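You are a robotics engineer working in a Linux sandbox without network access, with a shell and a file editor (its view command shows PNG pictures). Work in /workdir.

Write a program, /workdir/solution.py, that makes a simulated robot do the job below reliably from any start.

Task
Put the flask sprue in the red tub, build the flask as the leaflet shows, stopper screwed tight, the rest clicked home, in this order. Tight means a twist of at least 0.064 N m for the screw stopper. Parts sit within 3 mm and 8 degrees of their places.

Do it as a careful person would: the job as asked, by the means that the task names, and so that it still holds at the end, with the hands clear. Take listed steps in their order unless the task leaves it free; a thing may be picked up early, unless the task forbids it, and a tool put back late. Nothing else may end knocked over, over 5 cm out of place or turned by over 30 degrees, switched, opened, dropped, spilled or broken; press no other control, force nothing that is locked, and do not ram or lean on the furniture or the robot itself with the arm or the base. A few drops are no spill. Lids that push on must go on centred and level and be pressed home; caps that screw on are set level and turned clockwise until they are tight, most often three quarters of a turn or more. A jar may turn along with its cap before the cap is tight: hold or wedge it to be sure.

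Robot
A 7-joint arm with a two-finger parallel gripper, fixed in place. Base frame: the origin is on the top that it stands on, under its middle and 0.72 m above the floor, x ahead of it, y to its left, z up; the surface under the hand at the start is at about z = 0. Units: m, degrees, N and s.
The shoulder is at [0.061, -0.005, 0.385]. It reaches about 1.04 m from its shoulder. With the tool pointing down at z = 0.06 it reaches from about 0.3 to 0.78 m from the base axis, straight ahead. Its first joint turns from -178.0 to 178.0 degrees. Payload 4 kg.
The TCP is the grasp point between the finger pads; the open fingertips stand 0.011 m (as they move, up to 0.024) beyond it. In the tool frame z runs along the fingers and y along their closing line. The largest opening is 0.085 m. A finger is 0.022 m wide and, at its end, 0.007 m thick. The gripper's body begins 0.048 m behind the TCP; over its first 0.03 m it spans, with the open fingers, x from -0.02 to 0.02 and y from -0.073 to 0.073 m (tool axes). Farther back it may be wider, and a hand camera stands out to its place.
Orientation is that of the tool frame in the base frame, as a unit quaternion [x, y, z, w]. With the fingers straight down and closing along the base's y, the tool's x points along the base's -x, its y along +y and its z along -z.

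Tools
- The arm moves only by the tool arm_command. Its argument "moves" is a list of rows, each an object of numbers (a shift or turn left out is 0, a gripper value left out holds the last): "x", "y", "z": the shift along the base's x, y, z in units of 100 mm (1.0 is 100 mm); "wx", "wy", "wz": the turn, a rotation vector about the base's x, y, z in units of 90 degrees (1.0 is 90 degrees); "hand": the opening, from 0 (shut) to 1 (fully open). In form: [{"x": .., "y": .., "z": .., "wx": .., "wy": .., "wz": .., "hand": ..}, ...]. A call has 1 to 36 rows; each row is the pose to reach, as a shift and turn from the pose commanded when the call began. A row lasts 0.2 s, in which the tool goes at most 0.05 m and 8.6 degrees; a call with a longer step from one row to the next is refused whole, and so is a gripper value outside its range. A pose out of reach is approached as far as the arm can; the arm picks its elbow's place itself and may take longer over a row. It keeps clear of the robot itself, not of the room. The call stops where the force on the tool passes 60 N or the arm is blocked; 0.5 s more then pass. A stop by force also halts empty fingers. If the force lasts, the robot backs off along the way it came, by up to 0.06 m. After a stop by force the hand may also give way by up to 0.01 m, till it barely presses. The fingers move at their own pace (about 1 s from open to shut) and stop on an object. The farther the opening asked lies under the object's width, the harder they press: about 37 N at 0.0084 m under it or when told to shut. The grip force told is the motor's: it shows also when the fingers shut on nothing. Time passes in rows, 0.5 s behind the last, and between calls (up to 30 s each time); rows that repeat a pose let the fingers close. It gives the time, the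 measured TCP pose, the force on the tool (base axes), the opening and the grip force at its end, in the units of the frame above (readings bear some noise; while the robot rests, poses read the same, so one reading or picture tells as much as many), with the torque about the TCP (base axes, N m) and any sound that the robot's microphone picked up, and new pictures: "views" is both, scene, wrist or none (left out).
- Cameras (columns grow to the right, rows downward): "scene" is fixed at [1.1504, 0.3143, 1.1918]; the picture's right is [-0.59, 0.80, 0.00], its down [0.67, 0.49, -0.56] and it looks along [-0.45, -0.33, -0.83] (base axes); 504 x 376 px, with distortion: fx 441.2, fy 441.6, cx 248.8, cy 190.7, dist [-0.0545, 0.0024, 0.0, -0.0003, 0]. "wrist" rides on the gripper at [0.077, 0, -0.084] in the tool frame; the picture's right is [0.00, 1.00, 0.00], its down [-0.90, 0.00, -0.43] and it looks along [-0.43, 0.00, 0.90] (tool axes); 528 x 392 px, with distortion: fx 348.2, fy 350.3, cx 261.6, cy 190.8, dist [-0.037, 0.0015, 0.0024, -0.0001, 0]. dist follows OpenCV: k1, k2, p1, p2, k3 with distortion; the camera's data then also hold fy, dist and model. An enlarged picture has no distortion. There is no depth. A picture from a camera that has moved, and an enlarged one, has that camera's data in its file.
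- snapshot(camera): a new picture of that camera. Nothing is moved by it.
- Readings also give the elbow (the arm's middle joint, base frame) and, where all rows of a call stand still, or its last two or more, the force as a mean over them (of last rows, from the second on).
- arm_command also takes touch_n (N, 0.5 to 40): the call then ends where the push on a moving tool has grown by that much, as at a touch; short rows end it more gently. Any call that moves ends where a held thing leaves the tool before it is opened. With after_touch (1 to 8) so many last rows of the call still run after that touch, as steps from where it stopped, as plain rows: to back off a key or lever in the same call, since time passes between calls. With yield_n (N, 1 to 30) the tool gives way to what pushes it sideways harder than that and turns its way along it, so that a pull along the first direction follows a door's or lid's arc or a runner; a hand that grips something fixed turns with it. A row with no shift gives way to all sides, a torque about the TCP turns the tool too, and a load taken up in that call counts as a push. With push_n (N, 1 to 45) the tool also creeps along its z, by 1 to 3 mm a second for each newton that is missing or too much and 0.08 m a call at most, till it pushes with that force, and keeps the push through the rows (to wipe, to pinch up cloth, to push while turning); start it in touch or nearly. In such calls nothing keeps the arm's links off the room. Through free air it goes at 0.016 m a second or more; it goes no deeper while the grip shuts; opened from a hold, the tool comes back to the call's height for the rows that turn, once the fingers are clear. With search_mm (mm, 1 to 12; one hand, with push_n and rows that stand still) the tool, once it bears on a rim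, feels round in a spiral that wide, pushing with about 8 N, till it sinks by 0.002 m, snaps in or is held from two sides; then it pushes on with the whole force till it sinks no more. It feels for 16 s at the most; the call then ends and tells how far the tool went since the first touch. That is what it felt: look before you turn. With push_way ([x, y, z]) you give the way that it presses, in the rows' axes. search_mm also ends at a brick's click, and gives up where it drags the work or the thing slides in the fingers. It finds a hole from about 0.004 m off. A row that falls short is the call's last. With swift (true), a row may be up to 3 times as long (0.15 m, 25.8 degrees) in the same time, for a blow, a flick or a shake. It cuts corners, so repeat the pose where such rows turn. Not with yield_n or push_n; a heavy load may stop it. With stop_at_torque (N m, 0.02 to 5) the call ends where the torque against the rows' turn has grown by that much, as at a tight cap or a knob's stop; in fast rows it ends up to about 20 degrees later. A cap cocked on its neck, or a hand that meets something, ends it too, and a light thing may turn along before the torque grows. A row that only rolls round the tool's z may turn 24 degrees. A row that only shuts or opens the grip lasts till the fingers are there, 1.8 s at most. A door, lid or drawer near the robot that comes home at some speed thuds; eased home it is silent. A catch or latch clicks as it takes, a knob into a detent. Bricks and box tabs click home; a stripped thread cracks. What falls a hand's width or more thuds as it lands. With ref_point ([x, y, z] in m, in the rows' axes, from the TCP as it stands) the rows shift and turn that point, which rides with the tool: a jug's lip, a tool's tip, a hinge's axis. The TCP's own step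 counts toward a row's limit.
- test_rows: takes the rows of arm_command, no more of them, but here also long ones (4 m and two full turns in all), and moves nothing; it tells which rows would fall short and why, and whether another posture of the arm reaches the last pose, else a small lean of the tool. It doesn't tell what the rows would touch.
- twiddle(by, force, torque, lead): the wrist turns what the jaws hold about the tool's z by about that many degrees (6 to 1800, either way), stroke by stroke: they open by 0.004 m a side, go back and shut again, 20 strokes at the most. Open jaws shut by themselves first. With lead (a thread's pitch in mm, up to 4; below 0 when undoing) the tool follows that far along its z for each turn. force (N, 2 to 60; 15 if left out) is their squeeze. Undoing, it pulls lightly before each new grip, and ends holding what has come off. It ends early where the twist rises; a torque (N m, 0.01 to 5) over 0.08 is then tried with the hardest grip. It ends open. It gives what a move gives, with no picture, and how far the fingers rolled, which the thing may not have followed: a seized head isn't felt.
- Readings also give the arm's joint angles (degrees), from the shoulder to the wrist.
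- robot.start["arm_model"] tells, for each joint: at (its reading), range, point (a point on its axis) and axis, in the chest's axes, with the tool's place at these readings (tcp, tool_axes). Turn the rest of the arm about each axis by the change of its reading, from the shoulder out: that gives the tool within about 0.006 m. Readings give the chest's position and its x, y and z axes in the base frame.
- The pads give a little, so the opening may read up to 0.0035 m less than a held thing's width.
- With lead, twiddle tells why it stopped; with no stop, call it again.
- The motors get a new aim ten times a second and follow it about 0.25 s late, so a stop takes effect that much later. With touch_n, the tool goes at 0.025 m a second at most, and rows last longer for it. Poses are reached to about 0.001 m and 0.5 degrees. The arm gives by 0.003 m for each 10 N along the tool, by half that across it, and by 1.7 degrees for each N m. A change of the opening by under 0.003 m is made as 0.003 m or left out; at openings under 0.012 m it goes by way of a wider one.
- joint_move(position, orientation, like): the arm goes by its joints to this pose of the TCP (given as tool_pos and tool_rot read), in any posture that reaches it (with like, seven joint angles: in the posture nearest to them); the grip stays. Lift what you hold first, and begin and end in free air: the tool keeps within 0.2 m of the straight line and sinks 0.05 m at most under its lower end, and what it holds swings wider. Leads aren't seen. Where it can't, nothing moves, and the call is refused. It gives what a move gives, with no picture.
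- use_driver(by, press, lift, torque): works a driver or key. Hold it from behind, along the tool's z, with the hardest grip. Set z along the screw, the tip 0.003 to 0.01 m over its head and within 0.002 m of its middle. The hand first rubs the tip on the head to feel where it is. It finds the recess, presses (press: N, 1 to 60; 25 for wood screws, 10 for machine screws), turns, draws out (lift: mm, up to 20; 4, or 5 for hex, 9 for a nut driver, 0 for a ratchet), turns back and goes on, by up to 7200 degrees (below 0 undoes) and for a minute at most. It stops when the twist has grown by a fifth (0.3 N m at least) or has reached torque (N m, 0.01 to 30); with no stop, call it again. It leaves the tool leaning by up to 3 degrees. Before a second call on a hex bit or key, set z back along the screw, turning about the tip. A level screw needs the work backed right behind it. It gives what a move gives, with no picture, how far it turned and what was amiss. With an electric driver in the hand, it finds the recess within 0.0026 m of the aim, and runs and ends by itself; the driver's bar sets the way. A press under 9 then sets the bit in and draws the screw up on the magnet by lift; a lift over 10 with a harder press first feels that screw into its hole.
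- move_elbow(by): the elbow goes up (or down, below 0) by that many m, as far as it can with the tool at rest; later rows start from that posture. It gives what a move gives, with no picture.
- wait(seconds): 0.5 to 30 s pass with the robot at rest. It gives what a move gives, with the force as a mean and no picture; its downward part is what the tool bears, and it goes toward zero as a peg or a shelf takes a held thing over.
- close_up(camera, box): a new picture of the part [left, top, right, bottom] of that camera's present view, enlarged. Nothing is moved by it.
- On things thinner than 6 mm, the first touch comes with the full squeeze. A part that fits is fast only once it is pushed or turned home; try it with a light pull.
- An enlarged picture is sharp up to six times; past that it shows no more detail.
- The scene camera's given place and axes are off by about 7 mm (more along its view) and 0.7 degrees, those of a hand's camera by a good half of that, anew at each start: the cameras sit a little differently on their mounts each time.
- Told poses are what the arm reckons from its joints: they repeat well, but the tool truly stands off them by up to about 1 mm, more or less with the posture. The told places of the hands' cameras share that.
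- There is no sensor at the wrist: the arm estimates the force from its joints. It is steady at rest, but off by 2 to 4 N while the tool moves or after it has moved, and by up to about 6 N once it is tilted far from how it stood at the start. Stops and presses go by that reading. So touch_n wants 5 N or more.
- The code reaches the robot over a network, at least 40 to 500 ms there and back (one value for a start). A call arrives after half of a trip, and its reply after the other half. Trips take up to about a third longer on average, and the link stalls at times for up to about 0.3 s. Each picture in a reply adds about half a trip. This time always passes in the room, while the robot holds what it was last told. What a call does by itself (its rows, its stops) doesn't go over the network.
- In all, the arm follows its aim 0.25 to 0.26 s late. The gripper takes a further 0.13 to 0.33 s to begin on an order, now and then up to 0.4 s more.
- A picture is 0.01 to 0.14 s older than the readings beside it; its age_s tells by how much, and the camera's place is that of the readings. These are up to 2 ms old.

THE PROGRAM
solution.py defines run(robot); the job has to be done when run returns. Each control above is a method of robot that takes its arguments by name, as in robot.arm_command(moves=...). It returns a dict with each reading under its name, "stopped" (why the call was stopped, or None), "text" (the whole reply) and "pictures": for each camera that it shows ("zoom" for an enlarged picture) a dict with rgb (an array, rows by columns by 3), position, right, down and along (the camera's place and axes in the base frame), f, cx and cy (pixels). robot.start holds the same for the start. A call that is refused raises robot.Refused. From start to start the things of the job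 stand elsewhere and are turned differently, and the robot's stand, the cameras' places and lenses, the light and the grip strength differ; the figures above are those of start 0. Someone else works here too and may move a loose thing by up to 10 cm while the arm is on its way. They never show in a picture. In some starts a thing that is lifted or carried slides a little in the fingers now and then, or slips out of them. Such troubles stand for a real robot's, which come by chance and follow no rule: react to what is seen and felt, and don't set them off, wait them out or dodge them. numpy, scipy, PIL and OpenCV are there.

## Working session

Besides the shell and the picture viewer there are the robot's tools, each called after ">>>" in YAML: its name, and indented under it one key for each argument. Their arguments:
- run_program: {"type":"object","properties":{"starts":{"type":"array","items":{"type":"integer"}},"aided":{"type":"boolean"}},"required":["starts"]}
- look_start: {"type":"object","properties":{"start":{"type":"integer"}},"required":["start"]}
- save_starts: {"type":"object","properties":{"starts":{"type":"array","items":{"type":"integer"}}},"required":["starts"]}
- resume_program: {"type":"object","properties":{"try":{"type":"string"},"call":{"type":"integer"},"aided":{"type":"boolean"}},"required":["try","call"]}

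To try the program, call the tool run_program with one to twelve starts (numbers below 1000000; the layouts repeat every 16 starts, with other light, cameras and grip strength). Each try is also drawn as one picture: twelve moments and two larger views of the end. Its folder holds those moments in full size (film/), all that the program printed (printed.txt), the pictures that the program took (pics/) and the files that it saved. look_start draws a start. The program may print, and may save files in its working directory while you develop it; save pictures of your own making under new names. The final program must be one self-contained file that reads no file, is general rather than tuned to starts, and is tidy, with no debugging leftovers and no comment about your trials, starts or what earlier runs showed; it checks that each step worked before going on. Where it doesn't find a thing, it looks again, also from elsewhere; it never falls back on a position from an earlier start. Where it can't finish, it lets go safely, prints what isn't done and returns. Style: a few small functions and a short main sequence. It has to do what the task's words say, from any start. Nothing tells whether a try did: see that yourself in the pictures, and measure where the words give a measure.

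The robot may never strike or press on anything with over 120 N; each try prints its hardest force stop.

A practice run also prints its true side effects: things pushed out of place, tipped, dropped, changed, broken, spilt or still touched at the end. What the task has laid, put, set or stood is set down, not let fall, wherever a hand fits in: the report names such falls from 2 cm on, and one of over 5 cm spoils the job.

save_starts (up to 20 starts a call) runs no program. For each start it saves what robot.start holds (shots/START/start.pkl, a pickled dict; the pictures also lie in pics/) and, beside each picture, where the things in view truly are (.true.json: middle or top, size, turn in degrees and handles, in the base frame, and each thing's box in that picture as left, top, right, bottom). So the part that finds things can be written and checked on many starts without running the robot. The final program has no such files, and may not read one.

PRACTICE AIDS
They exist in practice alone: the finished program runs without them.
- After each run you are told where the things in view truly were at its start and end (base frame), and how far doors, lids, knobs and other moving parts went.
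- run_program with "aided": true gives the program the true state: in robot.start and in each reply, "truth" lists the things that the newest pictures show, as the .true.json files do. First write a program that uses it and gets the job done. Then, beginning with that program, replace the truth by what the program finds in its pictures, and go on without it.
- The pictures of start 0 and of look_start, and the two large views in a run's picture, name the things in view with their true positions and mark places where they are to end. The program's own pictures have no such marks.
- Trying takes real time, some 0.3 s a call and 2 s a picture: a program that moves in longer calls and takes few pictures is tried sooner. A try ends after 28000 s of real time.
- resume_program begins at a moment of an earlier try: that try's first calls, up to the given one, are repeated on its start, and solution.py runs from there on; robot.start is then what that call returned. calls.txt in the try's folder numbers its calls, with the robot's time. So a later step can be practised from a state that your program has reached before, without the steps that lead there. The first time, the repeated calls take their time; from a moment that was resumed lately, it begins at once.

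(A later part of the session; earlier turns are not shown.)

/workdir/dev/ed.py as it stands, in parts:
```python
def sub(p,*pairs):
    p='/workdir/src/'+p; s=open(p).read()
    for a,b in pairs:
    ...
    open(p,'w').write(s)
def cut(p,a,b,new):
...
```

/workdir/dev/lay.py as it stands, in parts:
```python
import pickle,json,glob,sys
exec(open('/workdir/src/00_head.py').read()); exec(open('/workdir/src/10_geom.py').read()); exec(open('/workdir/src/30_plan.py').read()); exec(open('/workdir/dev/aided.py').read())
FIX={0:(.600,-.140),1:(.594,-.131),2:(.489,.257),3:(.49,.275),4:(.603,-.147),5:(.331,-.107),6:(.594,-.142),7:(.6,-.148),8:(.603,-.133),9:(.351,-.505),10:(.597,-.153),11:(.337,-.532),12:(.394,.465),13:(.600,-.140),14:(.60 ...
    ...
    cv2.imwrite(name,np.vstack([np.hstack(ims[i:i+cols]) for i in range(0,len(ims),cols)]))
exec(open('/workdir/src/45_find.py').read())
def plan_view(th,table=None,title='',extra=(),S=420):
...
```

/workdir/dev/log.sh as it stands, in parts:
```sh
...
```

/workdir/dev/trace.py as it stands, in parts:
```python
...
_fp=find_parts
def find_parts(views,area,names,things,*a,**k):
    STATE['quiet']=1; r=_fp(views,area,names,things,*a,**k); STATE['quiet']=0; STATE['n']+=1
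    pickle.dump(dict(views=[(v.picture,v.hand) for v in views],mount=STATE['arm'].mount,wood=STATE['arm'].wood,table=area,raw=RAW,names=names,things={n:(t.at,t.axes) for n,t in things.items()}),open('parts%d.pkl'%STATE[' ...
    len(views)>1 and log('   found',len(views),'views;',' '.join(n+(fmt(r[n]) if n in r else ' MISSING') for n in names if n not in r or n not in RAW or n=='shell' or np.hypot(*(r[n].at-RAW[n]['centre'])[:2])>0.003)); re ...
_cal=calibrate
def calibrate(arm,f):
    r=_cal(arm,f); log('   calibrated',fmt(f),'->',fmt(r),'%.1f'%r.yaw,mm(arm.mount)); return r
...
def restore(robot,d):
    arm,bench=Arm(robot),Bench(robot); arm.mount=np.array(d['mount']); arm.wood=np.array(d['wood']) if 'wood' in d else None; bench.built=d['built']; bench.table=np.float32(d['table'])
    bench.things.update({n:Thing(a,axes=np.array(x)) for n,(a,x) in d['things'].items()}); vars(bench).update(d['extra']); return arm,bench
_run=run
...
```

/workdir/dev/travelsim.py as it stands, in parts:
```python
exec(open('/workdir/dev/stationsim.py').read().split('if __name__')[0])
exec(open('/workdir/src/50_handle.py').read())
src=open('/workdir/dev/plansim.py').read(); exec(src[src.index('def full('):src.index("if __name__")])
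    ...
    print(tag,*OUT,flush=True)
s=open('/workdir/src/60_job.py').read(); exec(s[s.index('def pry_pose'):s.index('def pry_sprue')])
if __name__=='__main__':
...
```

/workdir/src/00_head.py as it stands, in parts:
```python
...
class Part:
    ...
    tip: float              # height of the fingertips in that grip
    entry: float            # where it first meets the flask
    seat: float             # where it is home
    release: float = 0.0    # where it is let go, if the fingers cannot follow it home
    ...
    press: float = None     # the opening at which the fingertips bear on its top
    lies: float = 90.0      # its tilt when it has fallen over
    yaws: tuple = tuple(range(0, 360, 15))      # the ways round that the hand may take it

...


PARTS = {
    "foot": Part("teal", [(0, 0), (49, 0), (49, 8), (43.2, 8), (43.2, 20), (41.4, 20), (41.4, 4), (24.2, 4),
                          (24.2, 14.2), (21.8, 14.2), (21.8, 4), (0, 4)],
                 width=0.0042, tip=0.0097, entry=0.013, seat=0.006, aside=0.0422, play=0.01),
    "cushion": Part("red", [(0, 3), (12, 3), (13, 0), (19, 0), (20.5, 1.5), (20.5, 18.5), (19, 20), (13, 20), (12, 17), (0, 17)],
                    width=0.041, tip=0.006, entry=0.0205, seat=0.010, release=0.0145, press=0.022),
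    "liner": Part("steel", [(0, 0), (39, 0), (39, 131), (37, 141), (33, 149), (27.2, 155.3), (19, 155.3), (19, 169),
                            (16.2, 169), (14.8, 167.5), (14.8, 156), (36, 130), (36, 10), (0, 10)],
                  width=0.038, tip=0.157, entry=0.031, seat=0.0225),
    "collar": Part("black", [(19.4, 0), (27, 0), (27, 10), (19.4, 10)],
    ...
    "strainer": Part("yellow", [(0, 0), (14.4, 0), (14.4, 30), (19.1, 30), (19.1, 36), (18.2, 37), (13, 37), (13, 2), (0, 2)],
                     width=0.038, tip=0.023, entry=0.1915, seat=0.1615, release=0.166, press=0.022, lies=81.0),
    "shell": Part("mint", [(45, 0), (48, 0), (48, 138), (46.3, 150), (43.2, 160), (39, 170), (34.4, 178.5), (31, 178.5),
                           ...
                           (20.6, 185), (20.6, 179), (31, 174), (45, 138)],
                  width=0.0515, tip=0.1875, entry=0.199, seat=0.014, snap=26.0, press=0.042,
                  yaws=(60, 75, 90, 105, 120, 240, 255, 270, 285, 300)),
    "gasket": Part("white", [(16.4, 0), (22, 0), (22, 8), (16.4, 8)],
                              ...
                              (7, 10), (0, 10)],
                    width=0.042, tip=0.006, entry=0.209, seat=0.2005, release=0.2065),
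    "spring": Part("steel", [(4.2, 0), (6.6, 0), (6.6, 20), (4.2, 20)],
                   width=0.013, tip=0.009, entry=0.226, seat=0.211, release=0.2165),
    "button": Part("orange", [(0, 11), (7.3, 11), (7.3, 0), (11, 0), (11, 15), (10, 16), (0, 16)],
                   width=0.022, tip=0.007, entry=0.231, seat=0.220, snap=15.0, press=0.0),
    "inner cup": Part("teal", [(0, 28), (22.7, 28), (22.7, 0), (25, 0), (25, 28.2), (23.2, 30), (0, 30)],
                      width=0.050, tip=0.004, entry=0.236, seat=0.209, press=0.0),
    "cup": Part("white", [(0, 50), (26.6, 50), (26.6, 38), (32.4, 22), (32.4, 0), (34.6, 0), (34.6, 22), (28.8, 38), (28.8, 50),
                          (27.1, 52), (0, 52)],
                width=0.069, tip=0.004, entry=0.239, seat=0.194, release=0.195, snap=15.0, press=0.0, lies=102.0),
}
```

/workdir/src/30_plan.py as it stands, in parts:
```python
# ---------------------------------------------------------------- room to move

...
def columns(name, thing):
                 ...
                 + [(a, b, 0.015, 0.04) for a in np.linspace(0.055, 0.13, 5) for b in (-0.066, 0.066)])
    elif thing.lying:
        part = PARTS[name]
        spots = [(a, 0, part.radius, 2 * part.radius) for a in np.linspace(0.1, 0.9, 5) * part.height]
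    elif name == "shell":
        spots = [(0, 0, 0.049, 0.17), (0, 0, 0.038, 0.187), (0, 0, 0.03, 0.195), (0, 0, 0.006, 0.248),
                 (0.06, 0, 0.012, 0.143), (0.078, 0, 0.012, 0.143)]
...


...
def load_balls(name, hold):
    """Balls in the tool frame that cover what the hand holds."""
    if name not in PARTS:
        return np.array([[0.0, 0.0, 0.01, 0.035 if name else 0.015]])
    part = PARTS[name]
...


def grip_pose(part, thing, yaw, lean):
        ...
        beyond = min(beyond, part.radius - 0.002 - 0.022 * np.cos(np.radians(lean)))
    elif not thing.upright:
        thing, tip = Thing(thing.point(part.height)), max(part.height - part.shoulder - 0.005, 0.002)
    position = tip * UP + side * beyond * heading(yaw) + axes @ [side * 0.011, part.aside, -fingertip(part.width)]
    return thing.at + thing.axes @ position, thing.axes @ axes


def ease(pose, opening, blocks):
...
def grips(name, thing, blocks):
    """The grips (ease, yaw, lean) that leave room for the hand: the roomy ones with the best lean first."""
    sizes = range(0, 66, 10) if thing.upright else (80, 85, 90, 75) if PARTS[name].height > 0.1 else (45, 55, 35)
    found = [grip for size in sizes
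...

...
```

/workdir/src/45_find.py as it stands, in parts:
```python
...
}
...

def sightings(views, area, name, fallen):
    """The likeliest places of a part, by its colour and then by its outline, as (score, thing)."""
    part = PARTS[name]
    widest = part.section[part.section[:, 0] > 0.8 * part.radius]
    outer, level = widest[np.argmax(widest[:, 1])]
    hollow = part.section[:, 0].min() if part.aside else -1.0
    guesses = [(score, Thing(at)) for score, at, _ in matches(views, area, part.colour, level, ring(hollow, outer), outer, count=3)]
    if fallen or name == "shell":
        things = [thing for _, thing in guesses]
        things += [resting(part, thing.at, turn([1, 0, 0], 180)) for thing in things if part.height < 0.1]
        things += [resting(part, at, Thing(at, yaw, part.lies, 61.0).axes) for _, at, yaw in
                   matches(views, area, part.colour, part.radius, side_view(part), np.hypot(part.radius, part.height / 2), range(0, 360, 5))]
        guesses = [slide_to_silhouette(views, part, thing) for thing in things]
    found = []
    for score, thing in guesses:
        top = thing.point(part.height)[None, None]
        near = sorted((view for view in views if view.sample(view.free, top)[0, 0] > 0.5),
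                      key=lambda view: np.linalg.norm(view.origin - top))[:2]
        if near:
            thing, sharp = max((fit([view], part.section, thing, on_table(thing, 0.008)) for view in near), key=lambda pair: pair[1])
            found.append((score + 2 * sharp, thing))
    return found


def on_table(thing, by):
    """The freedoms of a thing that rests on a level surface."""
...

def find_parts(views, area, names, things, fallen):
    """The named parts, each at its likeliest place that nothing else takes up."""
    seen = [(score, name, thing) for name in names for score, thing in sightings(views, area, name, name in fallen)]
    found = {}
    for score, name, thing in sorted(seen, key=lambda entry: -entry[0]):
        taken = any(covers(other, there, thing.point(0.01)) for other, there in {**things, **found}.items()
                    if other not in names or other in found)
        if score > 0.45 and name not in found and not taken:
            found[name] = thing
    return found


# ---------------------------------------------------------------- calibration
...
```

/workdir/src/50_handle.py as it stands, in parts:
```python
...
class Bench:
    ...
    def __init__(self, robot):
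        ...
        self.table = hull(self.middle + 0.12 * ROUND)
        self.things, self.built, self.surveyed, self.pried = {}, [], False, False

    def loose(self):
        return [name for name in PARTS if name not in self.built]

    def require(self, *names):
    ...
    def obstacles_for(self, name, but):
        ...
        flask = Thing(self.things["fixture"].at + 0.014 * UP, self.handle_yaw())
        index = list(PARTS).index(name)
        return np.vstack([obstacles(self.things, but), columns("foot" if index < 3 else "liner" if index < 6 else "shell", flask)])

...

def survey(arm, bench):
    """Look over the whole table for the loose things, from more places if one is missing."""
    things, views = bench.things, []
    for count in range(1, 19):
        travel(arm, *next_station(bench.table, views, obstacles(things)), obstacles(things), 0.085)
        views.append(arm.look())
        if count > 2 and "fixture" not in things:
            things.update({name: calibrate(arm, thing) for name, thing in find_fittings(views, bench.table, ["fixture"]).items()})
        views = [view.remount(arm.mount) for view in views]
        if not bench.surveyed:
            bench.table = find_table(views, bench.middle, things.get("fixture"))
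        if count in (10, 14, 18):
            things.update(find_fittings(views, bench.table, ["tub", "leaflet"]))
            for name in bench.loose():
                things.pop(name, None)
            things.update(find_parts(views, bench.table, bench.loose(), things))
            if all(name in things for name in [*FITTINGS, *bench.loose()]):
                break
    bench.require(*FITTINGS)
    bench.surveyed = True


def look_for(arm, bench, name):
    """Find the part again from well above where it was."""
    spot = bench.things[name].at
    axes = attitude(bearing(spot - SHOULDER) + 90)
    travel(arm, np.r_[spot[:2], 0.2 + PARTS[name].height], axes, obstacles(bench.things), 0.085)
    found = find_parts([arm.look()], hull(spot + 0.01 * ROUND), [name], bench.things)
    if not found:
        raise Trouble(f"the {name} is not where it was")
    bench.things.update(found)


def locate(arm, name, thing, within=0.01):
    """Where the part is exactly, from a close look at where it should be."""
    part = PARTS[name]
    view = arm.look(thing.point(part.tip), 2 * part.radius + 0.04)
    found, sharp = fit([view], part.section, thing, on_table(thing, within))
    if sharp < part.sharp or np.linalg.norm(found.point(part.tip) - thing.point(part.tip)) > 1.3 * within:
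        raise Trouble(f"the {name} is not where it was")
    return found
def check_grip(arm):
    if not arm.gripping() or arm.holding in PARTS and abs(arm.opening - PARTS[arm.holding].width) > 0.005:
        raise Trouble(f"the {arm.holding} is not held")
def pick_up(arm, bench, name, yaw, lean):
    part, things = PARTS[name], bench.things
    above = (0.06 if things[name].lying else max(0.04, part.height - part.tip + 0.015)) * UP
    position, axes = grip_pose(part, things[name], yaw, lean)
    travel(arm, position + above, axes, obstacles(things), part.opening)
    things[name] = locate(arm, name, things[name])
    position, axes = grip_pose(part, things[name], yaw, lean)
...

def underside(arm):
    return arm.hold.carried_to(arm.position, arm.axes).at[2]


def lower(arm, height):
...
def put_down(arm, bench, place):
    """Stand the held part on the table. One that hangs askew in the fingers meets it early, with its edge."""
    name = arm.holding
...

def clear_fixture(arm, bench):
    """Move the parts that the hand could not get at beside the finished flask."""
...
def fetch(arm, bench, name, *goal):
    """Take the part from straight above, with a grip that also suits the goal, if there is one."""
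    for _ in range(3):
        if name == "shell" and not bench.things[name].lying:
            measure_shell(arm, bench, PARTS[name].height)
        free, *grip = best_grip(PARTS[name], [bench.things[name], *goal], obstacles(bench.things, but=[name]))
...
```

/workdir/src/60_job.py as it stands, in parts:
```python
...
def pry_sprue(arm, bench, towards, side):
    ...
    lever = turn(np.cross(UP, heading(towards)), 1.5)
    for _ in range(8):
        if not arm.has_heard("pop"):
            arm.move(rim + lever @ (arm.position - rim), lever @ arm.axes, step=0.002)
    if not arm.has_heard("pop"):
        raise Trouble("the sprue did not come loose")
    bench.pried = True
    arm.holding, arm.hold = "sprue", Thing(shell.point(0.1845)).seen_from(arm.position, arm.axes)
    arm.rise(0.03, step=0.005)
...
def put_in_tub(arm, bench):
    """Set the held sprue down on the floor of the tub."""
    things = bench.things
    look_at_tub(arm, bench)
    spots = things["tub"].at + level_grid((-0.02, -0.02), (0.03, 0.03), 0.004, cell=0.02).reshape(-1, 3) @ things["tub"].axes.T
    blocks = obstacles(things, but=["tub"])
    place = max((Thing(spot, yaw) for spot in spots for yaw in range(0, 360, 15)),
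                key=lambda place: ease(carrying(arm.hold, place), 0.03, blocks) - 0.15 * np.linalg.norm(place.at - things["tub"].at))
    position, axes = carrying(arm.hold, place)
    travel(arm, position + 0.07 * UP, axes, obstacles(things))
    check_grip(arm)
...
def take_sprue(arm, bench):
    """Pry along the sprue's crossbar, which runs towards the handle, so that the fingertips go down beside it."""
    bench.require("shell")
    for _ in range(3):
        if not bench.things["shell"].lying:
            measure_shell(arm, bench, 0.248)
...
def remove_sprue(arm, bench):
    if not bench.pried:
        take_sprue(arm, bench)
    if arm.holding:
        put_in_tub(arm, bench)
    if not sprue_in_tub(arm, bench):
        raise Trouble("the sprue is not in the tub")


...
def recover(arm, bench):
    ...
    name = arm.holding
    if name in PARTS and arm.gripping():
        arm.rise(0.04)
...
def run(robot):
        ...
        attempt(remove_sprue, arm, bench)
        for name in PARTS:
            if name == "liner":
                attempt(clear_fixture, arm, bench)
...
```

```bash
cd /workdir && cp -r src tmp/src_ctx9a && python - <<'E'
exec(open('dev/ed.py').read())
sub('00_head.py',
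("    lies: float = 90.0      # its tilt when it has fallen over\n","    falls: tuple = ()       # the tilts in which it can be seen to have fallen over\n"),
('''PARTS = {
''','''PARTS = {
    "sprue": Part("mint", [(0, 0), (3.7, 0), (3.7, 63), (0, 63)], width=0.008, tip=0.0205, falls=(90,)),
'''),
("""    entry: float            # where it first meets the flask
    seat: float             # where it is home""","""    entry: float = 0.0      # where it first meets the flask
    seat: float = 0.0       # where it is home"""),
("release=0.0145, press=0.022),","release=0.0145, press=0.022, falls=(90,)),"),
("entry=0.031, seat=0.0225),","entry=0.031, seat=0.0225, falls=(90,)),"),
("press=0.022, lies=81.0),","press=0.022, falls=(81, 180)),"),
("snap=26.0, press=0.042,\n","snap=26.0, press=0.042, falls=(90,),\n"),
("seat=0.2005, release=0.2065),","seat=0.2005, release=0.2065, falls=(90, 180)),"),
("seat=0.211, release=0.2165),","seat=0.211, release=0.2165, falls=(90,)),"),
("seat=0.220, snap=15.0, press=0.0),","seat=0.220, snap=15.0, press=0.0, falls=(90, 180)),"),
("seat=0.209, press=0.0),","seat=0.209, press=0.0, falls=(90, 180)),"),
("press=0.0, lies=102.0),","press=0.0, falls=(102, 180)),"),
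("}\n\n\n" if False else "falls=(102, 180)),\n}\n","falls=(102, 180)),\n}\nORDER = list(PARTS)[1:]\n"))
cut('45_find.py',"def sightings(","def on_table(",'''def sightings(views, area, name, fallen):
    """The likeliest places of a part, by its colour and then by its outline, as (score, thing).

    A hollow part that is upside down shows most edges of the upright one too, so that pose gets a head start.
    """
    part = PARTS[name]
    widest = part.section[part.section[:, 0] > 0.8 * part.radius]
    outer, level = widest[np.argmax(widest[:, 1])]
    places = matches(views, area, part.colour, level, ring(part.section[:, 0].min() if part.aside else -1.0, outer), outer, count=3)
    guesses, found = [(score, Thing(at)) for score, at, _ in places], []
    if fallen and part.falls:
        lying = matches(views, area, part.colour, part.radius, side_view(part), np.hypot(part.radius, part.height / 2), range(0, 360, 5), 2)
        guesses = [slide_to_silhouette(views, part, resting(part, at, Thing(at, yaw, tilt, 61.0).axes))
                   for tilt in (0, *part.falls) for _, at, yaw in (lying if tilt % 180 else places)]
    for score, thing in guesses:
        top = thing.point(part.height)[None, None]
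        near = sorted((view for view in views if view.sample(view.free, top)[0, 0] > 0.5),
                      key=lambda view: np.linalg.norm(view.origin - top))[:2]
        if near:
            thing, sharp = max((fit([view], part.section, thing, on_table(thing, 0.008)) for view in near), key=lambda pair: pair[1])
            found.append((score + 2 * sharp + 0.13 * (thing.axes[2, 2] < -0.7), thing))
    return found


''')
cut('45_find.py',"def find_parts(","# ------------------------------------------------------------",'''def find_parts(views, area, names, things, fallen):
    """Enter the named parts among the things, each at its likeliest place that nothing else takes up; returns their scores."""
    seen = [(score, name, thing) for name in names for score, thing in sightings(views, area, name, name in fallen)]
    scores = {}
    for score, name, thing in sorted(seen, key=lambda entry: -entry[0]):
        taken = any(covers(other, there, thing.point(0.01)) for other, there in things.items() if other not in names or other in scores)
        if score > 0.4 and name not in scores and not taken:
            things[name], scores[name] = thing, score
    return scores


''')
sub('30_plan.py',
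("PARTS[name].height > 0.1 else (45, 55, 35)","PARTS[name].height > 0.06 else (45, 55, 35)"),
("""    if name not in PARTS:
        return np.array([[0.0, 0.0, 0.01, 0.035 if name else 0.015]])""","""    if name not in ORDER:
        return np.array([[0.0, 0.0, 0.01, 0.035 if name else 0.015]])"""))
sub('50_handle.py',
('''        self.things, self.built, self.surveyed, self.pried = {}, [], False, False

    def loose(self):
        return [name for name in PARTS if name not in self.built]
''','''        self.things, self.built, self.may_lie = {}, [], {"shell"}
        self.surveyed, self.sprue = False, "fast"

    def loose(self):
        return ["sprue"] * (self.sprue == "loose") + [name for name in ORDER if name not in self.built]
'''),
("""index = list(PARTS).index(name)
        return np.vstack([obstacles(self.things, but), columns("foot" if index < 3 else "liner" if index < 6 else "shell", flask)])""",
"""index = list(PARTS).index(name)
        return np.vstack([obstacles(self.things, but), columns("foot" if index < 4 else "liner" if index < 7 else "shell", flask)])"""))
cut('50_handle.py',"def survey(","def locate(",'''def survey(arm, bench):
    """Look over the whole table for the loose things, from more places if one is missing, and closely at those in doubt."""
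    things, views = bench.things, []
    for count in range(1, 19):
        travel(arm, *next_station(bench.table, views, obstacles(things)), obstacles(things), 0.085)
        views.append(arm.look())
        if count > 2 and "fixture" not in things:
            with contextlib.suppress(Trouble):
                things.update({name: calibrate(arm, thing) for name, thing in find_fittings(views, bench.table, ["fixture"]).items()})
        views = [view.remount(arm.mount) for view in views]
        if not bench.surveyed:
            bench.table = find_table(views, bench.middle, things.get("fixture"))
        if count in (10, 14, 18):
            things.update(find_fittings(views, bench.table, ["tub", "leaflet"]))
            for name in bench.loose():
                things.pop(name, None)
            scores = find_parts(views, bench.table, bench.loose(), things, bench.may_lie if count < 18 else PARTS)
            if all(name in things for name in [*FITTINGS, *bench.loose()]):
                break
    bench.require(*FITTINGS)
    bench.surveyed = True
    for name, score in scores.items():
        if name != "shell" and (score < 0.8 or name in bench.may_lie or not things[name].upright):
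            with contextlib.suppress(Trouble):
                look_for(arm, bench, name)


def look_for(arm, bench, name):
    """Find the part again near where it was and see how it rests: in a wide picture, then in a close one."""
    part, things = PARTS[name], bench.things
    if not things[name].upright:
        bench.may_lie.add(name)
    travel(arm, *vantage(things[name].point(part.height / 2), 0.17 + part.height / 2, obstacles(things)), obstacles(things), 0.085)
    for size in (1.0, max(2 * part.radius, part.height) + 0.05):
        spot = things[name].point(part.height / 2)
        if not find_parts([arm.look(spot, size)], hull(spot + 0.01 * ROUND), [name], things, bench.may_lie):
            raise Trouble(f"the {name} is not where it was")


''')
sub('50_handle.py',
("    if not arm.gripping() or arm.holding in PARTS and abs(","    if not arm.gripping() or abs("),
("""    position, axes = grip_pose(part, things[name], yaw, lean)
    travel(arm, position + above""","""    position, axes = grip_pose(part, things[name], yaw, lean)
    bench.may_lie.add(name)
    travel(arm, position + above"""),
("""    above = (0.06 if things[name].lying else max(0.04, part.height - part.tip + 0.015)) * UP""",
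"""    above = (max(0.04, part.height - part.tip + 0.015) if things[name].upright else 0.065) * UP"""),
("""def underside(arm):
    return arm.hold.carried_to(arm.position, arm.axes).at[2]""",
"""def underside(arm):
    \"\"\"The height of the held part's underside, whichever way up it is.\"\"\"
    held = arm.hold.carried_to(arm.position, arm.axes)
    return held.at[2] - (0.0 if held.upright else resting(PARTS[arm.holding], np.zeros(3), held.axes).at[2])"""),
("Stand the held part on the table.","Set the held part on the table."),
("""    for _ in range(3):
        if name == "shell" and not bench.things[name].lying:""","""    for _ in range(5):
        if name == "shell" and bench.things[name].upright:"""),
("and not bench.things[name].lying:\n            return pick_up","and bench.things[name].upright:\n            return pick_up"))
sub('60_job.py',
("""    for _ in range(8):
        if not arm.has_heard("pop"):
            arm.move(rim + lever @ (arm.position - rim), lever @ arm.axes, step=0.002)
    if not arm.has_heard("pop"):
        raise Trouble("the sprue did not come loose")
    bench.pried = True
""","""    for _ in range(8):
        if bench.sprue == "fast":
            arm.move(rim + lever @ (arm.position - rim), lever @ arm.axes, step=0.002)
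            bench.sprue = "loose" if arm.has_heard("pop") else "fast"
    if bench.sprue == "fast":
        raise Trouble("the sprue did not come loose")
"""),
('''    """Set the held sprue down on the floor of the tub."""
    things = bench.things
''','''    """Set the held sprue down on the floor of the tub, the same way up as it is now."""
    things, held = bench.things, arm.hold.carried_to(arm.position, arm.axes)
'''),
("""    place = max((Thing(spot, yaw) for spot in spots for yaw in range(0, 360, 15)),
                key=lambda place: ease(carrying(arm.hold, place), 0.03, blocks) - 0.15 * np.linalg.norm(place.at - things["tub"].at))
    position, axes = carrying(arm.hold, place)
""","""    poses = [(spot, carrying(arm.hold, resting(PARTS["sprue"], spot, turn(UP, yaw) @ held.axes))) for spot in spots for yaw in range(0, 360, 15)]
    position, axes = max(poses, key=lambda pair: ease(pair[1], 0.03, blocks) - 0.15 * np.linalg.norm(pair[0] - things["tub"].at))[1]
"""),
("""    bench.require("shell")
    for _ in range(3):
        if not bench.things["shell"].lying:""","""    bench.require("shell")
    for _ in range(3):
        if bench.things["shell"].upright:"""),
("""    if not bench.pried:
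        take_sprue(arm, bench)
    if arm.holding:
        put_in_tub(arm, bench)
    if not sprue_in_tub(arm, bench):
        raise Trouble("the sprue is not in the tub")
""","""    \"\"\"A sprue that fell and is neither on the table nor in the tub is under the shell or back in its neck.\"\"\"
    if "sprue" in bench.things:
        pick_up(arm, bench, "sprue", *make_room(arm, bench, "sprue")[0][0][1:])
    elif bench.sprue == "fast":
        take_sprue(arm, bench)
    elif not arm.holding and not sprue_in_tub(arm, bench):
        stage(arm, bench, "shell", elsewhere=True)
        take_sprue(arm, bench)
    if arm.holding:
        put_in_tub(arm, bench)
    if not sprue_in_tub(arm, bench):
        raise Trouble("the sprue is not in the tub")
    bench.sprue = "in the tub"
"""),
("    if name in PARTS and arm.gripping():","    if name and arm.gripping():"),
("        for name in PARTS:\n            if name == \"liner\"","        for name in ORDER:\n            if name == \"liner\""))
E
grep -n "def stage" -A 26 src/50_handle.py | head -5
```

```text
157:def stage(arm, bench, name, spared=()):
158-    """Stand the part where the hand can take it from straight above; first those that are in the way of that."""
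159-    part, things = PARTS[name], bench.things
160-
161-    def grips_without(*names):
```

```bash
cd /workdir && python - <<'E'
exec(open('dev/ed.py').read())
cut('50_handle.py',"def stage(","def clear_fixture(",'''def make_room(arm, bench, name, spared=()):
    """Move the parts that keep the hand from this one, but not those spared; returns the grips that are then free."""
    things = bench.things

    def grips_without(*names):
        return grips(name, things[name], obstacles(things, but=[name, *names]))

    while not grips_without():
        near = {other: np.linalg.norm(things[other].at - things[name].point(PARTS[name].tip)) for other in bench.loose()
                if other in things and other not in (name, *spared)}
        near = [other for other in sorted(near, key=near.get) if near[other] < 0.3]
        if not grips_without(*near):
            raise Trouble(f"the hand cannot get at the {name}")
        spared = (*spared, max(near, key=lambda other: len(grips_without(other))))
        stage(arm, bench, spared[-1], (*spared, name))
    return grips_without()


def stage(arm, bench, name, spared=()):
    """Set the part down where the hand can take it from above; elsewhere than now if it is in the way of those spared."""
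    part, things = PARTS[name], bench.things
    for _, *grip in make_room(arm, bench, name, spared):
        hold = things[name].seen_from(*grip_pose(part, things[name], *grip))
        blocks = bench.obstacles_for(name, but=[] if spared else [name])
        place = free_place(name, hold, bench.table, blocks, near=[things[name].at, things["fixture"].at])
        if place:
            pick_up(arm, bench, name, *grip)
            return put_down(arm, bench, place)
    raise Trouble(f"there is no free place for the {name}")


''')
sub('60_job.py',('make_room(arm, bench, "sprue")[0][0][1:]','make_room(arm, bench, "sprue")[0][1:]'),('stage(arm, bench, "shell", elsewhere=True)','stage(arm, bench, "shell", ["sprue"])'))
sub('30_plan.py',("""    if thing.lying:
        beyond = min(beyond, part.radius - 0.002 - 0.022 * np.cos(np.radians(lean)))
    elif not thing.upright:
        thing, tip = Thing(thing.point(part.height)), max(part.height - part.shoulder - 0.005, 0.002)
""","""    if not thing.upright:
        if not thing.lying:
            thing, tip = Thing(thing.point(part.height)), part.height - part.shoulder - 0.005
        short = max(beyond + 0.002 + 0.022 * -axes[2, 2] - part.radius, 0.0)
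        beyond, tip = beyond - short, max(tip + 1.4 * short * axes[2, 2], 0.002)
"""))
E
python - <<'E'
import re
s=open('/workdir/dev/trace.py').read()
a=s.index("def find_parts(views"); b=s.index("_cal=calibrate")
s=s[:a]+'''def find_parts(views,area,names,things,*a,**k):
    old={n:(t.at,t.axes) for n,t in things.items()}
    STATE['quiet']=1; r=_fp(views,area,names,things,*a,**k); STATE['quiet']=0; STATE['n']+=1
    pickle.dump(dict(views=[(v.picture,v.hand) for v in views],mount=STATE['arm'].mount,wood=STATE['arm'].wood,table=area,raw=RAW,names=names,things=old,fallen=list(a[0])),open('parts%d.pkl'%STATE['n'],'wb'))
    log('   found#%d'%STATE['n'],len(views),'views;',' '.join(n+(fmt(things[n])+'s%.2f'%r[n] if n in r else ' MISSING') for n in names if len(views)==1 or n not in r or n not in RAW or n=='shell' or r[n]<0.8 or not things[n].upright or np.hypot(*(things[n].at-RAW[n]['centre'])[:2])>0.003)); return r
'''+s[b:]
s=s.replace("vars(bench).update(d['extra']); return","vars(bench).update(d['extra']); return")
open('/workdir/dev/trace.py','w').write(s)
E
cat > tmp/fall.py <<'E'
def RESUME(robot):
    arm,bench=Arm(robot),Bench(robot)
    r=robot.snapshot(camera='scene')
    for k,(fx,mount,wood,raw) in SAVED.items():
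        if 'shell' in RAW and np.linalg.norm(np.array(RAW['shell']['centre'])-raw['shell'])<0.005: break
    arm.wood=np.array(wood); bench.may_lie|=set(PARTS)
    gone=[n for n,c in raw.items() if c[2]<0]
    bench.loose=lambda:[n for n in ORDER if n not in gone]
    draw_in(arm,bench); survey(arm,bench)
    def step(arm,bench,name):
        bench.require(name); fetch(arm,bench,name)
        put_down(arm,bench,free_place(name,arm.hold,bench.table,obstacles(bench.things),[arm.position*[1,1,0]]))
        robot.snapshot(camera='wrist'); log('DONE',name,true(name))
    for name in TODO[k]:
        try: attempt(step,arm,bench,name)
        except Trouble as e: log('FAILED',name,e)
TODO={61:['spring','button','inner cup','stopper'],62:['strainer','liner','spring','gasket','collar','button'],67:['strainer','stopper','spring']}
E
grep ^SAVED tmp/close.py >> tmp/fall.py; ./build.sh dev/trace.py tmp/fall.py; python -m pyflakes solution.py 2>/dev/null | head
```

```text
(no output)
```

>>> resume_program:
  try: "055_start61"
  call: 704
  aided: true

```text
start 61: the program ran to its end; ended at 3295 s after 1363 calls; force stops 0; side effects: fl strainer on the floor; picture: runs/059_start61/film.png
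truly, at the start (base frame, m): flask sprue middle [0.402, -0.177, 0.216], turned 165.0 degrees; red tub top [0.231, -0.195, 0.004], turned 180.0 degrees; flask foot middle [0.594, 0.056, 0.01], turned 74.0 degrees; liner cushion middle [0.466, -0.024, 0.01], turned 95.0 degrees; steel liner middle [0.905, -0.34, 0.085], turned 174.0 degrees; rubber collar middle [0.771, -0.139, 0.005], turned -66.0 degrees; tea strainer middle [0.943, -0.014, 0.019], turned 125.0 degrees; stopper spring middle [0.172, -0.03, 0.01], turned 23.0 degrees; inner cup middle [0.303, 0.047, 0.015], turned -159.0 degrees; small flask shell middle [0.385, -0.173, 0.098], turned 165.0 degrees; neck gasket middle [0.524, -0.219, 0.004], turned 52.0 degrees; screw stopper middle [0.691, -0.058, 0.013], turned -33.0 degrees; pouring button middle [0.545, -0.057, 0.008], turned -121.0 degrees; flask cup middle [0.362, -0.041, 0.026], turned -175.0 degrees
truly, at the end (base frame, m): flask sprue middle [0.402, -0.177, 0.216], turned 165.0 degrees; red tub top [0.231, -0.195, 0.004], turned 180.0 degrees; flask foot middle [0.614, 0.01, 0.01], turned -153.0 degrees; liner cushion middle [0.483, -0.039, 0.01], turned -92.0 degrees; steel liner middle [0.255, -0.341, 0.085], turned 87.0 degrees; rubber collar middle [0.755, 0.016, 0.005], turned 21.0 degrees; stopper spring middle [0.466, -0.18, 0.007], turned 13.0 degrees; inner cup middle [0.737, -0.04, 0.015], turned 47.0 degrees; small flask shell middle [0.385, -0.173, 0.098], turned 165.0 degrees; neck gasket middle [0.842, -0.022, 0.004], turned 62.0 degrees; screw stopper middle [0.51, 0.036, 0.013], turned 118.0 degrees; pouring button middle [0.523, -0.06, 0.008], turned 176.0 degrees; flask cup middle [0.381, -0.027, 0.026], turned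 141.0 degrees; red tub middle [0.231, -0.195, 0.023], turned 180.0 degrees; leaflet middle [0.588, -0.375, 0.133], turned -178.0 degrees
```

```bash
cd /workdir; W=190 dev/log.sh 61 | grep -v -E 'fit#|let_go| touch$' | head -120
```

```text
  5 1100 survey
 38 1145    calibrated (601.4 -138.5 0.0)y3 -> (600.2 -140.1 0.0)y-0 -0.1 (3.0 0.6 2.3 -1.2 -3.1 -3.2)
 70 1188    found#1 10 views; liner(255.9 -340.6 0.0)y61s0.79 shell(404.0 -175.2 0.0)y61s0.92 stopper(688.7 -26.5 25.0)y119t180.0s1.08 spring(466.0 -189.0 6.6)y108t90.0s0.96 button(523.4 -59
 74 1224    found#2 1 views; gasket(842.3 -21.7 0.0)y0s1.56
 75 1224    found#3 1 views; gasket(841.8 -21.9 0.0)y0s2.10
 75 1224    look_for gasket -> None | (841.8 -21.9 0.0)y0  TRUE(842.0 -22.0 0.0) y62.0 t0
 79 1230    found#4 1 views; collar(755.0 16.7 0.0)y0s1.50
 80 1230    found#5 1 views; collar(754.9 16.4 0.0)y0s1.86
 80 1230    look_for collar -> None | (754.9 16.4 0.0)y0  TRUE(755.0 16.0 5.0) y21.0 t180
 84 1236    found#6 1 views; stopper(686.2 -27.4 25.0)y119t180.0s1.28
 85 1236    found#7 1 views; stopper(687.1 -28.2 25.0)y119t180.0s1.41
 85 1236    look_for stopper -> None | (687.1 -28.2 25.0)y119t180.0  TRUE(686.0 -28.0 13.0) y65.0 t180
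 89 1242    found#8 1 views; inner cup(737.6 -39.2 30.0)y119t180.0s1.26
 90 1242    found#9 1 views; inner cup(737.3 -39.5 30.0)y119t180.0s1.39
 90 1242    look_for inner cup -> None | (737.3 -39.5 30.0)y119t180.0  TRUE(737.0 -40.0 15.0) y47.0 t180
 95 1253    found#10 1 views; cup(381.9 -27.1 0.0)y61s1.48
 96 1253    found#11 1 views; cup(381.7 -27.3 0.0)y61s1.67
 96 1253    look_for cup -> None | (381.7 -27.3 0.0)y61  TRUE(381.0 -27.0 0.0) y141.0 t0
100 1260    found#12 1 views; cushion(483.8 -39.0 0.0)y61s1.47
101 1260    found#13 1 views; cushion(483.3 -39.4 0.0)y61s1.80
101 1260    look_for cushion -> None | (483.3 -39.4 0.0)y61  TRUE(483.0 -39.0 10.0) y-92.0 t180
105 1267    found#14 1 views; spring(463.3 -187.6 6.6)y95t90.0s0.94
106 1267    found#15 1 views; spring(466.7 -189.6 6.6)y97t90.0s0.84
106 1267    look_for spring -> None | (466.7 -189.6 6.6)y97t90.0  TRUE(466.0 -180.0 7.0) y13.0 t90
110 1273    found#16 1 views; button(523.1 -59.6 16.0)y119t180.0s1.14
111 1273    found#17 1 views; button(523.1 -60.2 16.0)y119t180.0s1.12
111 1273    look_for button -> None | (523.1 -60.2 16.0)y119t180.0  TRUE(523.0 -60.0 8.0) y176.0 t180
115 1279    found#18 1 views; foot(615.1 10.4 0.0)y0s1.15
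116 1279    found#19 1 views; foot(614.8 10.5 0.0)y0s1.32
116 1279    look_for foot -> None | (614.8 10.5 0.0)y0  TRUE(614.0 10.0 0.0) y-153.0 t0
121 1288    found#20 1 views; liner(255.9 -341.0 0.0)y61s1.02
122 1288    found#21 1 views; liner(255.5 -341.0 0.0)y61s1.15
122 1288    look_for liner -> None | (255.5 -341.0 0.0)y61  TRUE(255.0 -341.0 0.5) y87.0 t0
122 1288 stage spring
122 1288 stage shell [shell, spring]
122 1288 !! TROUBLE in stage : there is no free place for the shell w85.2 sq0
122 1288 recover
124 1293 survey
167 1345    found#22 10 views; foot(614.7 10.7 0.0)y0s0.78 liner(255.3 -340.5 0.0)y61s0.68 shell(402.4 -177.0 0.0)y61s0.92 stopper(688.7 -26.4 25.0)y119t180.0s1.13 spring(460.6 -189.5 6.6)y1
172 1383    found#23 1 views; gasket(842.3 -21.9 0.0)y0s1.55
173 1383    found#24 1 views; gasket(842.1 -22.1 0.0)y0s2.11
173 1383    look_for gasket -> None | (842.1 -22.1 0.0)y0  TRUE(842.0 -22.0 0.0) y62.0 t0
177 1388    found#25 1 views; stopper(686.4 -27.4 25.0)y119t180.0s1.25
178 1388    found#26 1 views; stopper(686.9 -28.1 25.0)y119t180.0s1.40
178 1388    look_for stopper -> None | (686.9 -28.1 25.0)y119t180.0  TRUE(686.0 -28.0 13.0) y65.0 t180
182 1394    found#27 1 views; inner cup(737.9 -39.5 30.0)y119t180.0s1.26
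183 1394    found#28 1 views; inner cup(737.5 -39.7 30.0)y119t180.0s1.43
183 1394    look_for inner cup -> None | (737.5 -39.7 30.0)y119t180.0  TRUE(737.0 -40.0 15.0) y47.0 t180
187 1400    found#29 1 views; collar(755.0 16.7 0.0)y0s1.48
188 1400    found#30 1 views; collar(755.0 16.5 0.0)y0s1.84
188 1400    look_for collar -> None | (755.0 16.5 0.0)y0  TRUE(755.0 16.0 5.0) y21.0 t180
194 1410    found#31 1 views; cup(381.6 -27.0 0.0)y61s1.46
195 1410    found#32 1 views; cup(381.4 -27.2 0.0)y61s1.65
195 1410    look_for cup -> None | (381.4 -27.2 0.0)y61  TRUE(381.0 -27.0 0.0) y141.0 t0
199 1417    found#33 1 views; cushion(483.8 -39.1 0.0)y61s1.47
200 1417    found#34 1 views; cushion(483.2 -39.5 0.0)y61s1.81
200 1417    look_for cushion -> None | (483.2 -39.5 0.0)y61  TRUE(483.0 -39.0 10.0) y-92.0 t180
204 1422    found#35 1 views; button(522.9 -59.7 16.0)y119t180.0s1.09
205 1422    found#36 1 views; button(523.1 -60.2 16.0)y119t180.0s1.12
205 1422    look_for button -> None | (523.1 -60.2 16.0)y119t180.0  TRUE(523.0 -60.0 8.0) y176.0 t180
209 1429    found#37 1 views; spring(463.5 -187.8 6.6)y97t90.0s0.94
210 1429    found#38 1 views; spring(466.4 -189.6 6.6)y96t90.0s0.88
210 1429    look_for spring -> None | (466.4 -189.6 6.6)y96t90.0  TRUE(466.0 -180.0 7.0) y13.0 t90
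214 1434    found#39 1 views; foot(614.7 10.1 0.0)y0s1.14
215 1434    found#40 1 views; foot(614.5 10.4 0.0)y0s1.32
215 1434    look_for foot -> None | (614.5 10.4 0.0)y0  TRUE(614.0 10.0 0.0) y-153.0 t0
220 1443    found#41 1 views; liner(255.6 -340.8 0.0)y61s1.05
221 1443    found#42 1 views; liner(255.3 -340.9 0.0)y61s1.16
221 1443    look_for liner -> None | (255.3 -340.9 0.0)y61  TRUE(255.0 -341.0 0.5) y87.0 t0
221 1443 stage spring
221 1443 stage shell [shell, spring]
221 1443 !! TROUBLE in stage : there is no free place for the shell w85.2 sq0
221 1443 recover
223 1447 survey
266 1499    found#43 10 views; foot(615.3 10.9 0.0)y0s0.78 liner(255.2 -340.4 0.0)y61s0.70 shell(402.3 -176.7 0.0)y61s0.93 stopper(688.8 -26.3 25.0)y119t180.0s1.10 spring(460.8 -190.8 6.6)y1
271 1538    found#44 1 views; gasket(842.1 -21.9 0.0)y0s1.54
272 1538    found#45 1 views; gasket(841.9 -22.1 0.0)y0s2.11
272 1538    look_for gasket -> None | (841.9 -22.1 0.0)y0  TRUE(842.0 -22.0 0.0) y62.0 t0
276 1544    found#46 1 views; inner cup(737.7 -39.4 30.0)y119t180.0s1.24
277 1544    found#47 1 views; inner cup(737.4 -39.5 30.0)y119t180.0s1.46
277 1544    look_for inner cup -> None | (737.4 -39.5 30.0)y119t180.0  TRUE(737.0 -40.0 15.0) y47.0 t180
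281 1550    found#48 1 views; stopper(686.2 -27.2 25.0)y119t180.0s1.25
282 1550    found#49 1 views; stopper(686.8 -28.0 25.0)y119t180.0s1.41
282 1550    look_for stopper -> None | (686.8 -28.0 25.0)y119t180.0  TRUE(686.0 -28.0 13.0) y65.0 t180
286 1556    found#50 1 views; collar(754.9 16.4 0.0)y0s1.50
287 1556    found#51 1 views; collar(754.8 16.3 0.0)y0s1.86
287 1556    look_for collar -> None | (754.8 16.3 0.0)y0  TRUE(755.0 16.0 5.0) y21.0 t180
293 1566    found#52 1 views; cup(381.6 -27.0 0.0)y61s1.45
294 1566    found#53 1 views; cup(381.5 -27.2 0.0)y61s1.65
294 1566    look_for cup -> None | (381.5 -27.2 0.0)y61  TRUE(381.0 -27.0 0.0) y141.0 t0
298 1573    found#54 1 views; cushion(483.6 -39.4 0.0)y61s1.45
299 1573    found#55 1 views; cushion(483.1 -39.6 0.0)y61s1.84
299 1573    look_for cushion -> None | (483.1 -39.6 0.0)y61  TRUE(483.0 -39.0 10.0) y-92.0 t180
303 1578    found#56 1 views; button(522.8 -59.4 16.0)y119t180.0s1.08
304 1578    found#57 1 views; button(522.9 -60.1 16.0)y119t180.0s1.13
304 1578    look_for button -> None | (522.9 -60.1 16.0)y119t180.0  TRUE(523.0 -60.0 8.0) y176.0 t180
308 1585    found#58 1 views; spring(470.0 -189.7 6.6)y106t90.0s1.00
309 1585    found#59 1 views; spring(466.2 -189.7 6.6)y96t90.0s0.83
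309 1585    look_for spring -> None | (466.2 -189.7 6.6)y96t90.0  TRUE(466.0 -180.0 7.0) y13.0 t90
313 1591    found#60 1 views; foot(615.1 10.4 0.0)y0s1.14
314 1591    found#61 1 views; foot(614.8 10.5 0.0)y0s1.32
314 1591    look_for foot -> None | (614.8 10.5 0.0)y0  TRUE(614.0 10.0 0.0) y-153.0 t0
319 1599    found#62 1 views; liner(255.6 -340.7 0.0)y61s1.04
320 1599    found#63 1 views; liner(255.4 -340.7 0.0)y61s1.15
320 1599    look_for liner -> None | (255.4 -340.7 0.0)y61  TRUE(255.0 -341.0 0.5) y87.0 t0
320 1599 stage spring
320 1599 stage shell [shell, spring]
320 1599 !! TROUBLE in stage : there is no free place for the shell w85.2 sq0
320 1599 recover
322 1604 survey
365 1656    found#64 10 views; foot(615.0 10.7 0.0)y0s0.76 liner(255.7 -340.2 0.0)y61s0.79 shell(402.4 -176.9 0.0)y61s0.92 stopper(688.8 -26.4 25.0)y119t180.0s1.14 spring(466.2 -189.3 6.6)y1
370 1695    found#65 1 views; gasket(842.6 -21.8 0.0)y0s1.57
371 1695    found#66 1 views; gasket(842.4 -22.1 0.0)y0s2.11
371 1695    look_for gasket -> None | (842.4 -22.1 0.0)y0  TRUE(842.0 -22.0 0.0) y62.0 t0
375 1700    found#67 1 views; stopper(685.9 -27.4 25.0)y119t180.0s1.26
376 1700    found#68 1 views; stopper(686.5 -28.2 25.0)y119t180.0s1.40
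376 1700    look_for stopper -> None | (686.5 -28.2 25.0)y119t180.0  TRUE(686.0 -28.0 13.0) y65.0 t180
380 1706    found#69 1 views; collar(755.2 16.7 0.0)y0s1.49
381 1706    found#70 1 views; collar(755.0 16.5 0.0)y0s1.84
381 1706    look_for collar -> None | (755.0 16.5 0.0)y0  TRUE(755.0 16.0 5.0) y21.0 t180
```

```bash
cd /workdir && W=170 dev/log.sh 61 | grep -v -E 'fit#|let_go| touch$|found#|look_for|survey|recover' | awk '$1>500' | cut -c1-170| awk '{k=$3 $4 $5 $6 $7; if (c[k]++<2) print}' | head -70
```

```text
518 1915 stage spring
518 1915 stage shell [shell, spring]
518 1915 !! TROUBLE in stage : there is no free place for the shell w85.2 sq0
520 1920 FAILED spring there is no free place for the shell
520 1920 stage button
520 1920 !! TROUBLE in stage : there is no free place for the button w85.2 sq0
618 2080 stage button
915 2575 FAILED button there is no free place for the button
915 2575 stage inner cup
1014 2730 stage inner cup
1312 3212 FAILED inner cup there is no free place for the inner cup
1312 3212 stage stopper
1312 3212 pick_up stopper 345 55
1318 3225    locate stopper (686.8 -28.1 25.0)y119t180.0 -> (687.3 -28.6 25.0)y119t180.0 |   TRUE(686.0 -28.0 13.0) y65.0 t180
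1322 3230    locate stopper (687.3 -28.6 25.0)y119t180.0 -> (687.6 -28.5 25.0)y119t180.0 |   TRUE(686.0 -28.0 13.0) y65.0 t180
1334 3253    ~SLIDE stopper arm_command by(tool) (26.7 -1.6 -9.3) by(base) (26.7 -5.6 -7.7) tilt 180 8 z14 w56.4 sq0
1341 3262    put_down (537.1 46.8 21.0)y165t90.0 -> None | (557.8 42.4 0.0)y61  TRUE(557.0 42.0 0.5) y89.0 t0
1341 3262 pick_up stopper 270 0
1345 3269    locate stopper (557.8 42.4 0.0)y61 -> (557.9 42.3 0.0)y61 |   TRUE(557.0 42.0 0.5) y89.0 t0
1349 3274    locate stopper (557.9 42.3 0.0)y61 -> (558.2 42.2 0.0)y61 |   TRUE(557.0 42.0 0.5) y89.0 t0
1362 3292    put_down (510.0 35.0 0.0)y90 -> None | (510.1 35.9 0.0)y61  TRUE(510.0 36.0 0.5) y118.0 t0
1363 3292 DONE stopper TRUE(510.0 36.0 0.5) y118.0 t0
1363 3292 END
```

```bash
cd /workdir && cat > tmp/fp.py <<'E'
exec(open('/workdir/dev/lay.py').read()); exec(open('/workdir/src/50_handle.py').read())
d=load_parts('/workdir/runs/059_start61/parts21.pkl'); th=d['things']; T=load_parts('/workdir/runs/059_start61/parts1.pkl')['table']
b=Bench.__new__(Bench); b.things=th; b.table=T; b.built=[]; b.sprue='fast'
if __name__=='__main__':
  for name,but in (('button',['button']),('inner cup',['inner cup']),('shell',[])):
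    part=PARTS[name]; G=grips(name,th[name],obstacles(th,but=[name])); print(name,[(round(g[0],4),*g[1:]) for g in G][:8])
    for _,*grip in G[:3]:
        hold=th[name].seen_from(*grip_pose(part,th[name],*grip)); blocks=b.obstacles_for(name,but)
        f,p=best_turn(part,hold,np.array([.4,0.3,0]),np.array(STAND)); print('  ',grip,'open table: put',round(f,4),p.at.round(3),p.axes[2,2].round(2),'again',best_grip(part,[p],np.array(STAND),45*p.lying), free_place(name,hold,T,blocks,[th[name].at]))
  cv2.imwrite('/workdir/tmp/a.png',plan_view(th,T))
E
python tmp/fp.py
```

```text
button [(np.float64(0.0066), 135, 45), (np.float64(0.01), 315, -35), (np.float64(0.0086), 135, 35), (np.float64(0.0016), 330, -45)]
   [135, 45] open table: put 0.0148 [0.406 0.306 0.011] 0.0 again (-1.0, np.float64(-15.999999999999984), np.int64(45)) None
   [315, -35] open table: put 0.0172 [0.398 0.292 0.011] 0.0 again (np.float64(0.014520178094879856), np.float64(-15.99999999999998), np.int64(45)) None
   [135, 35] open table: put -0.0097 [0.408 0.3   0.011] 0.0 again (-1.0, np.float64(-15.999999999999984), np.int64(45)) None
inner cup [(np.float64(0.0023), 15, 45), (np.float64(0.0017), 15, 35)]
   [15, 45] open table: put 0.018 [0.411 0.311 0.025] 0.0 again (-1.0, np.float64(104.00000000000001), np.int64(45)) None
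   [15, 35] open table: put -0.0033 [0.415 0.3   0.025] 0.0 again (-1.0, np.float64(104.00000000000001), np.int64(45)) None
shell [(np.float64(0.018), 270, 0), (np.float64(0.018), 270, -10), (np.float64(0.018), 270, 10), (np.float64(0.018), 270, -20), (np.float64(0.0178), 270, 20), (np.float64(0.018), 270, -30), (np.float64(0.0168), 300, 30), (np.float64(0.018), 270, -40)]
   [270, 0] open table: put 0.018 [0.4 0.3 0. ] 1.0 again (np.float64(0.017964236656250025), 270, np.int64(0)) None
   [270, -10] open table: put 0.018 [0.4 0.3 0. ] 1.0 again (np.float64(0.017964236656250025), 270, np.int64(0)) None
   [270, 10] open table: put 0.0179 [0.4 0.3 0. ] 1.0 again (np.float64(0.017964236656250025), 270, np.int64(0)) None
```

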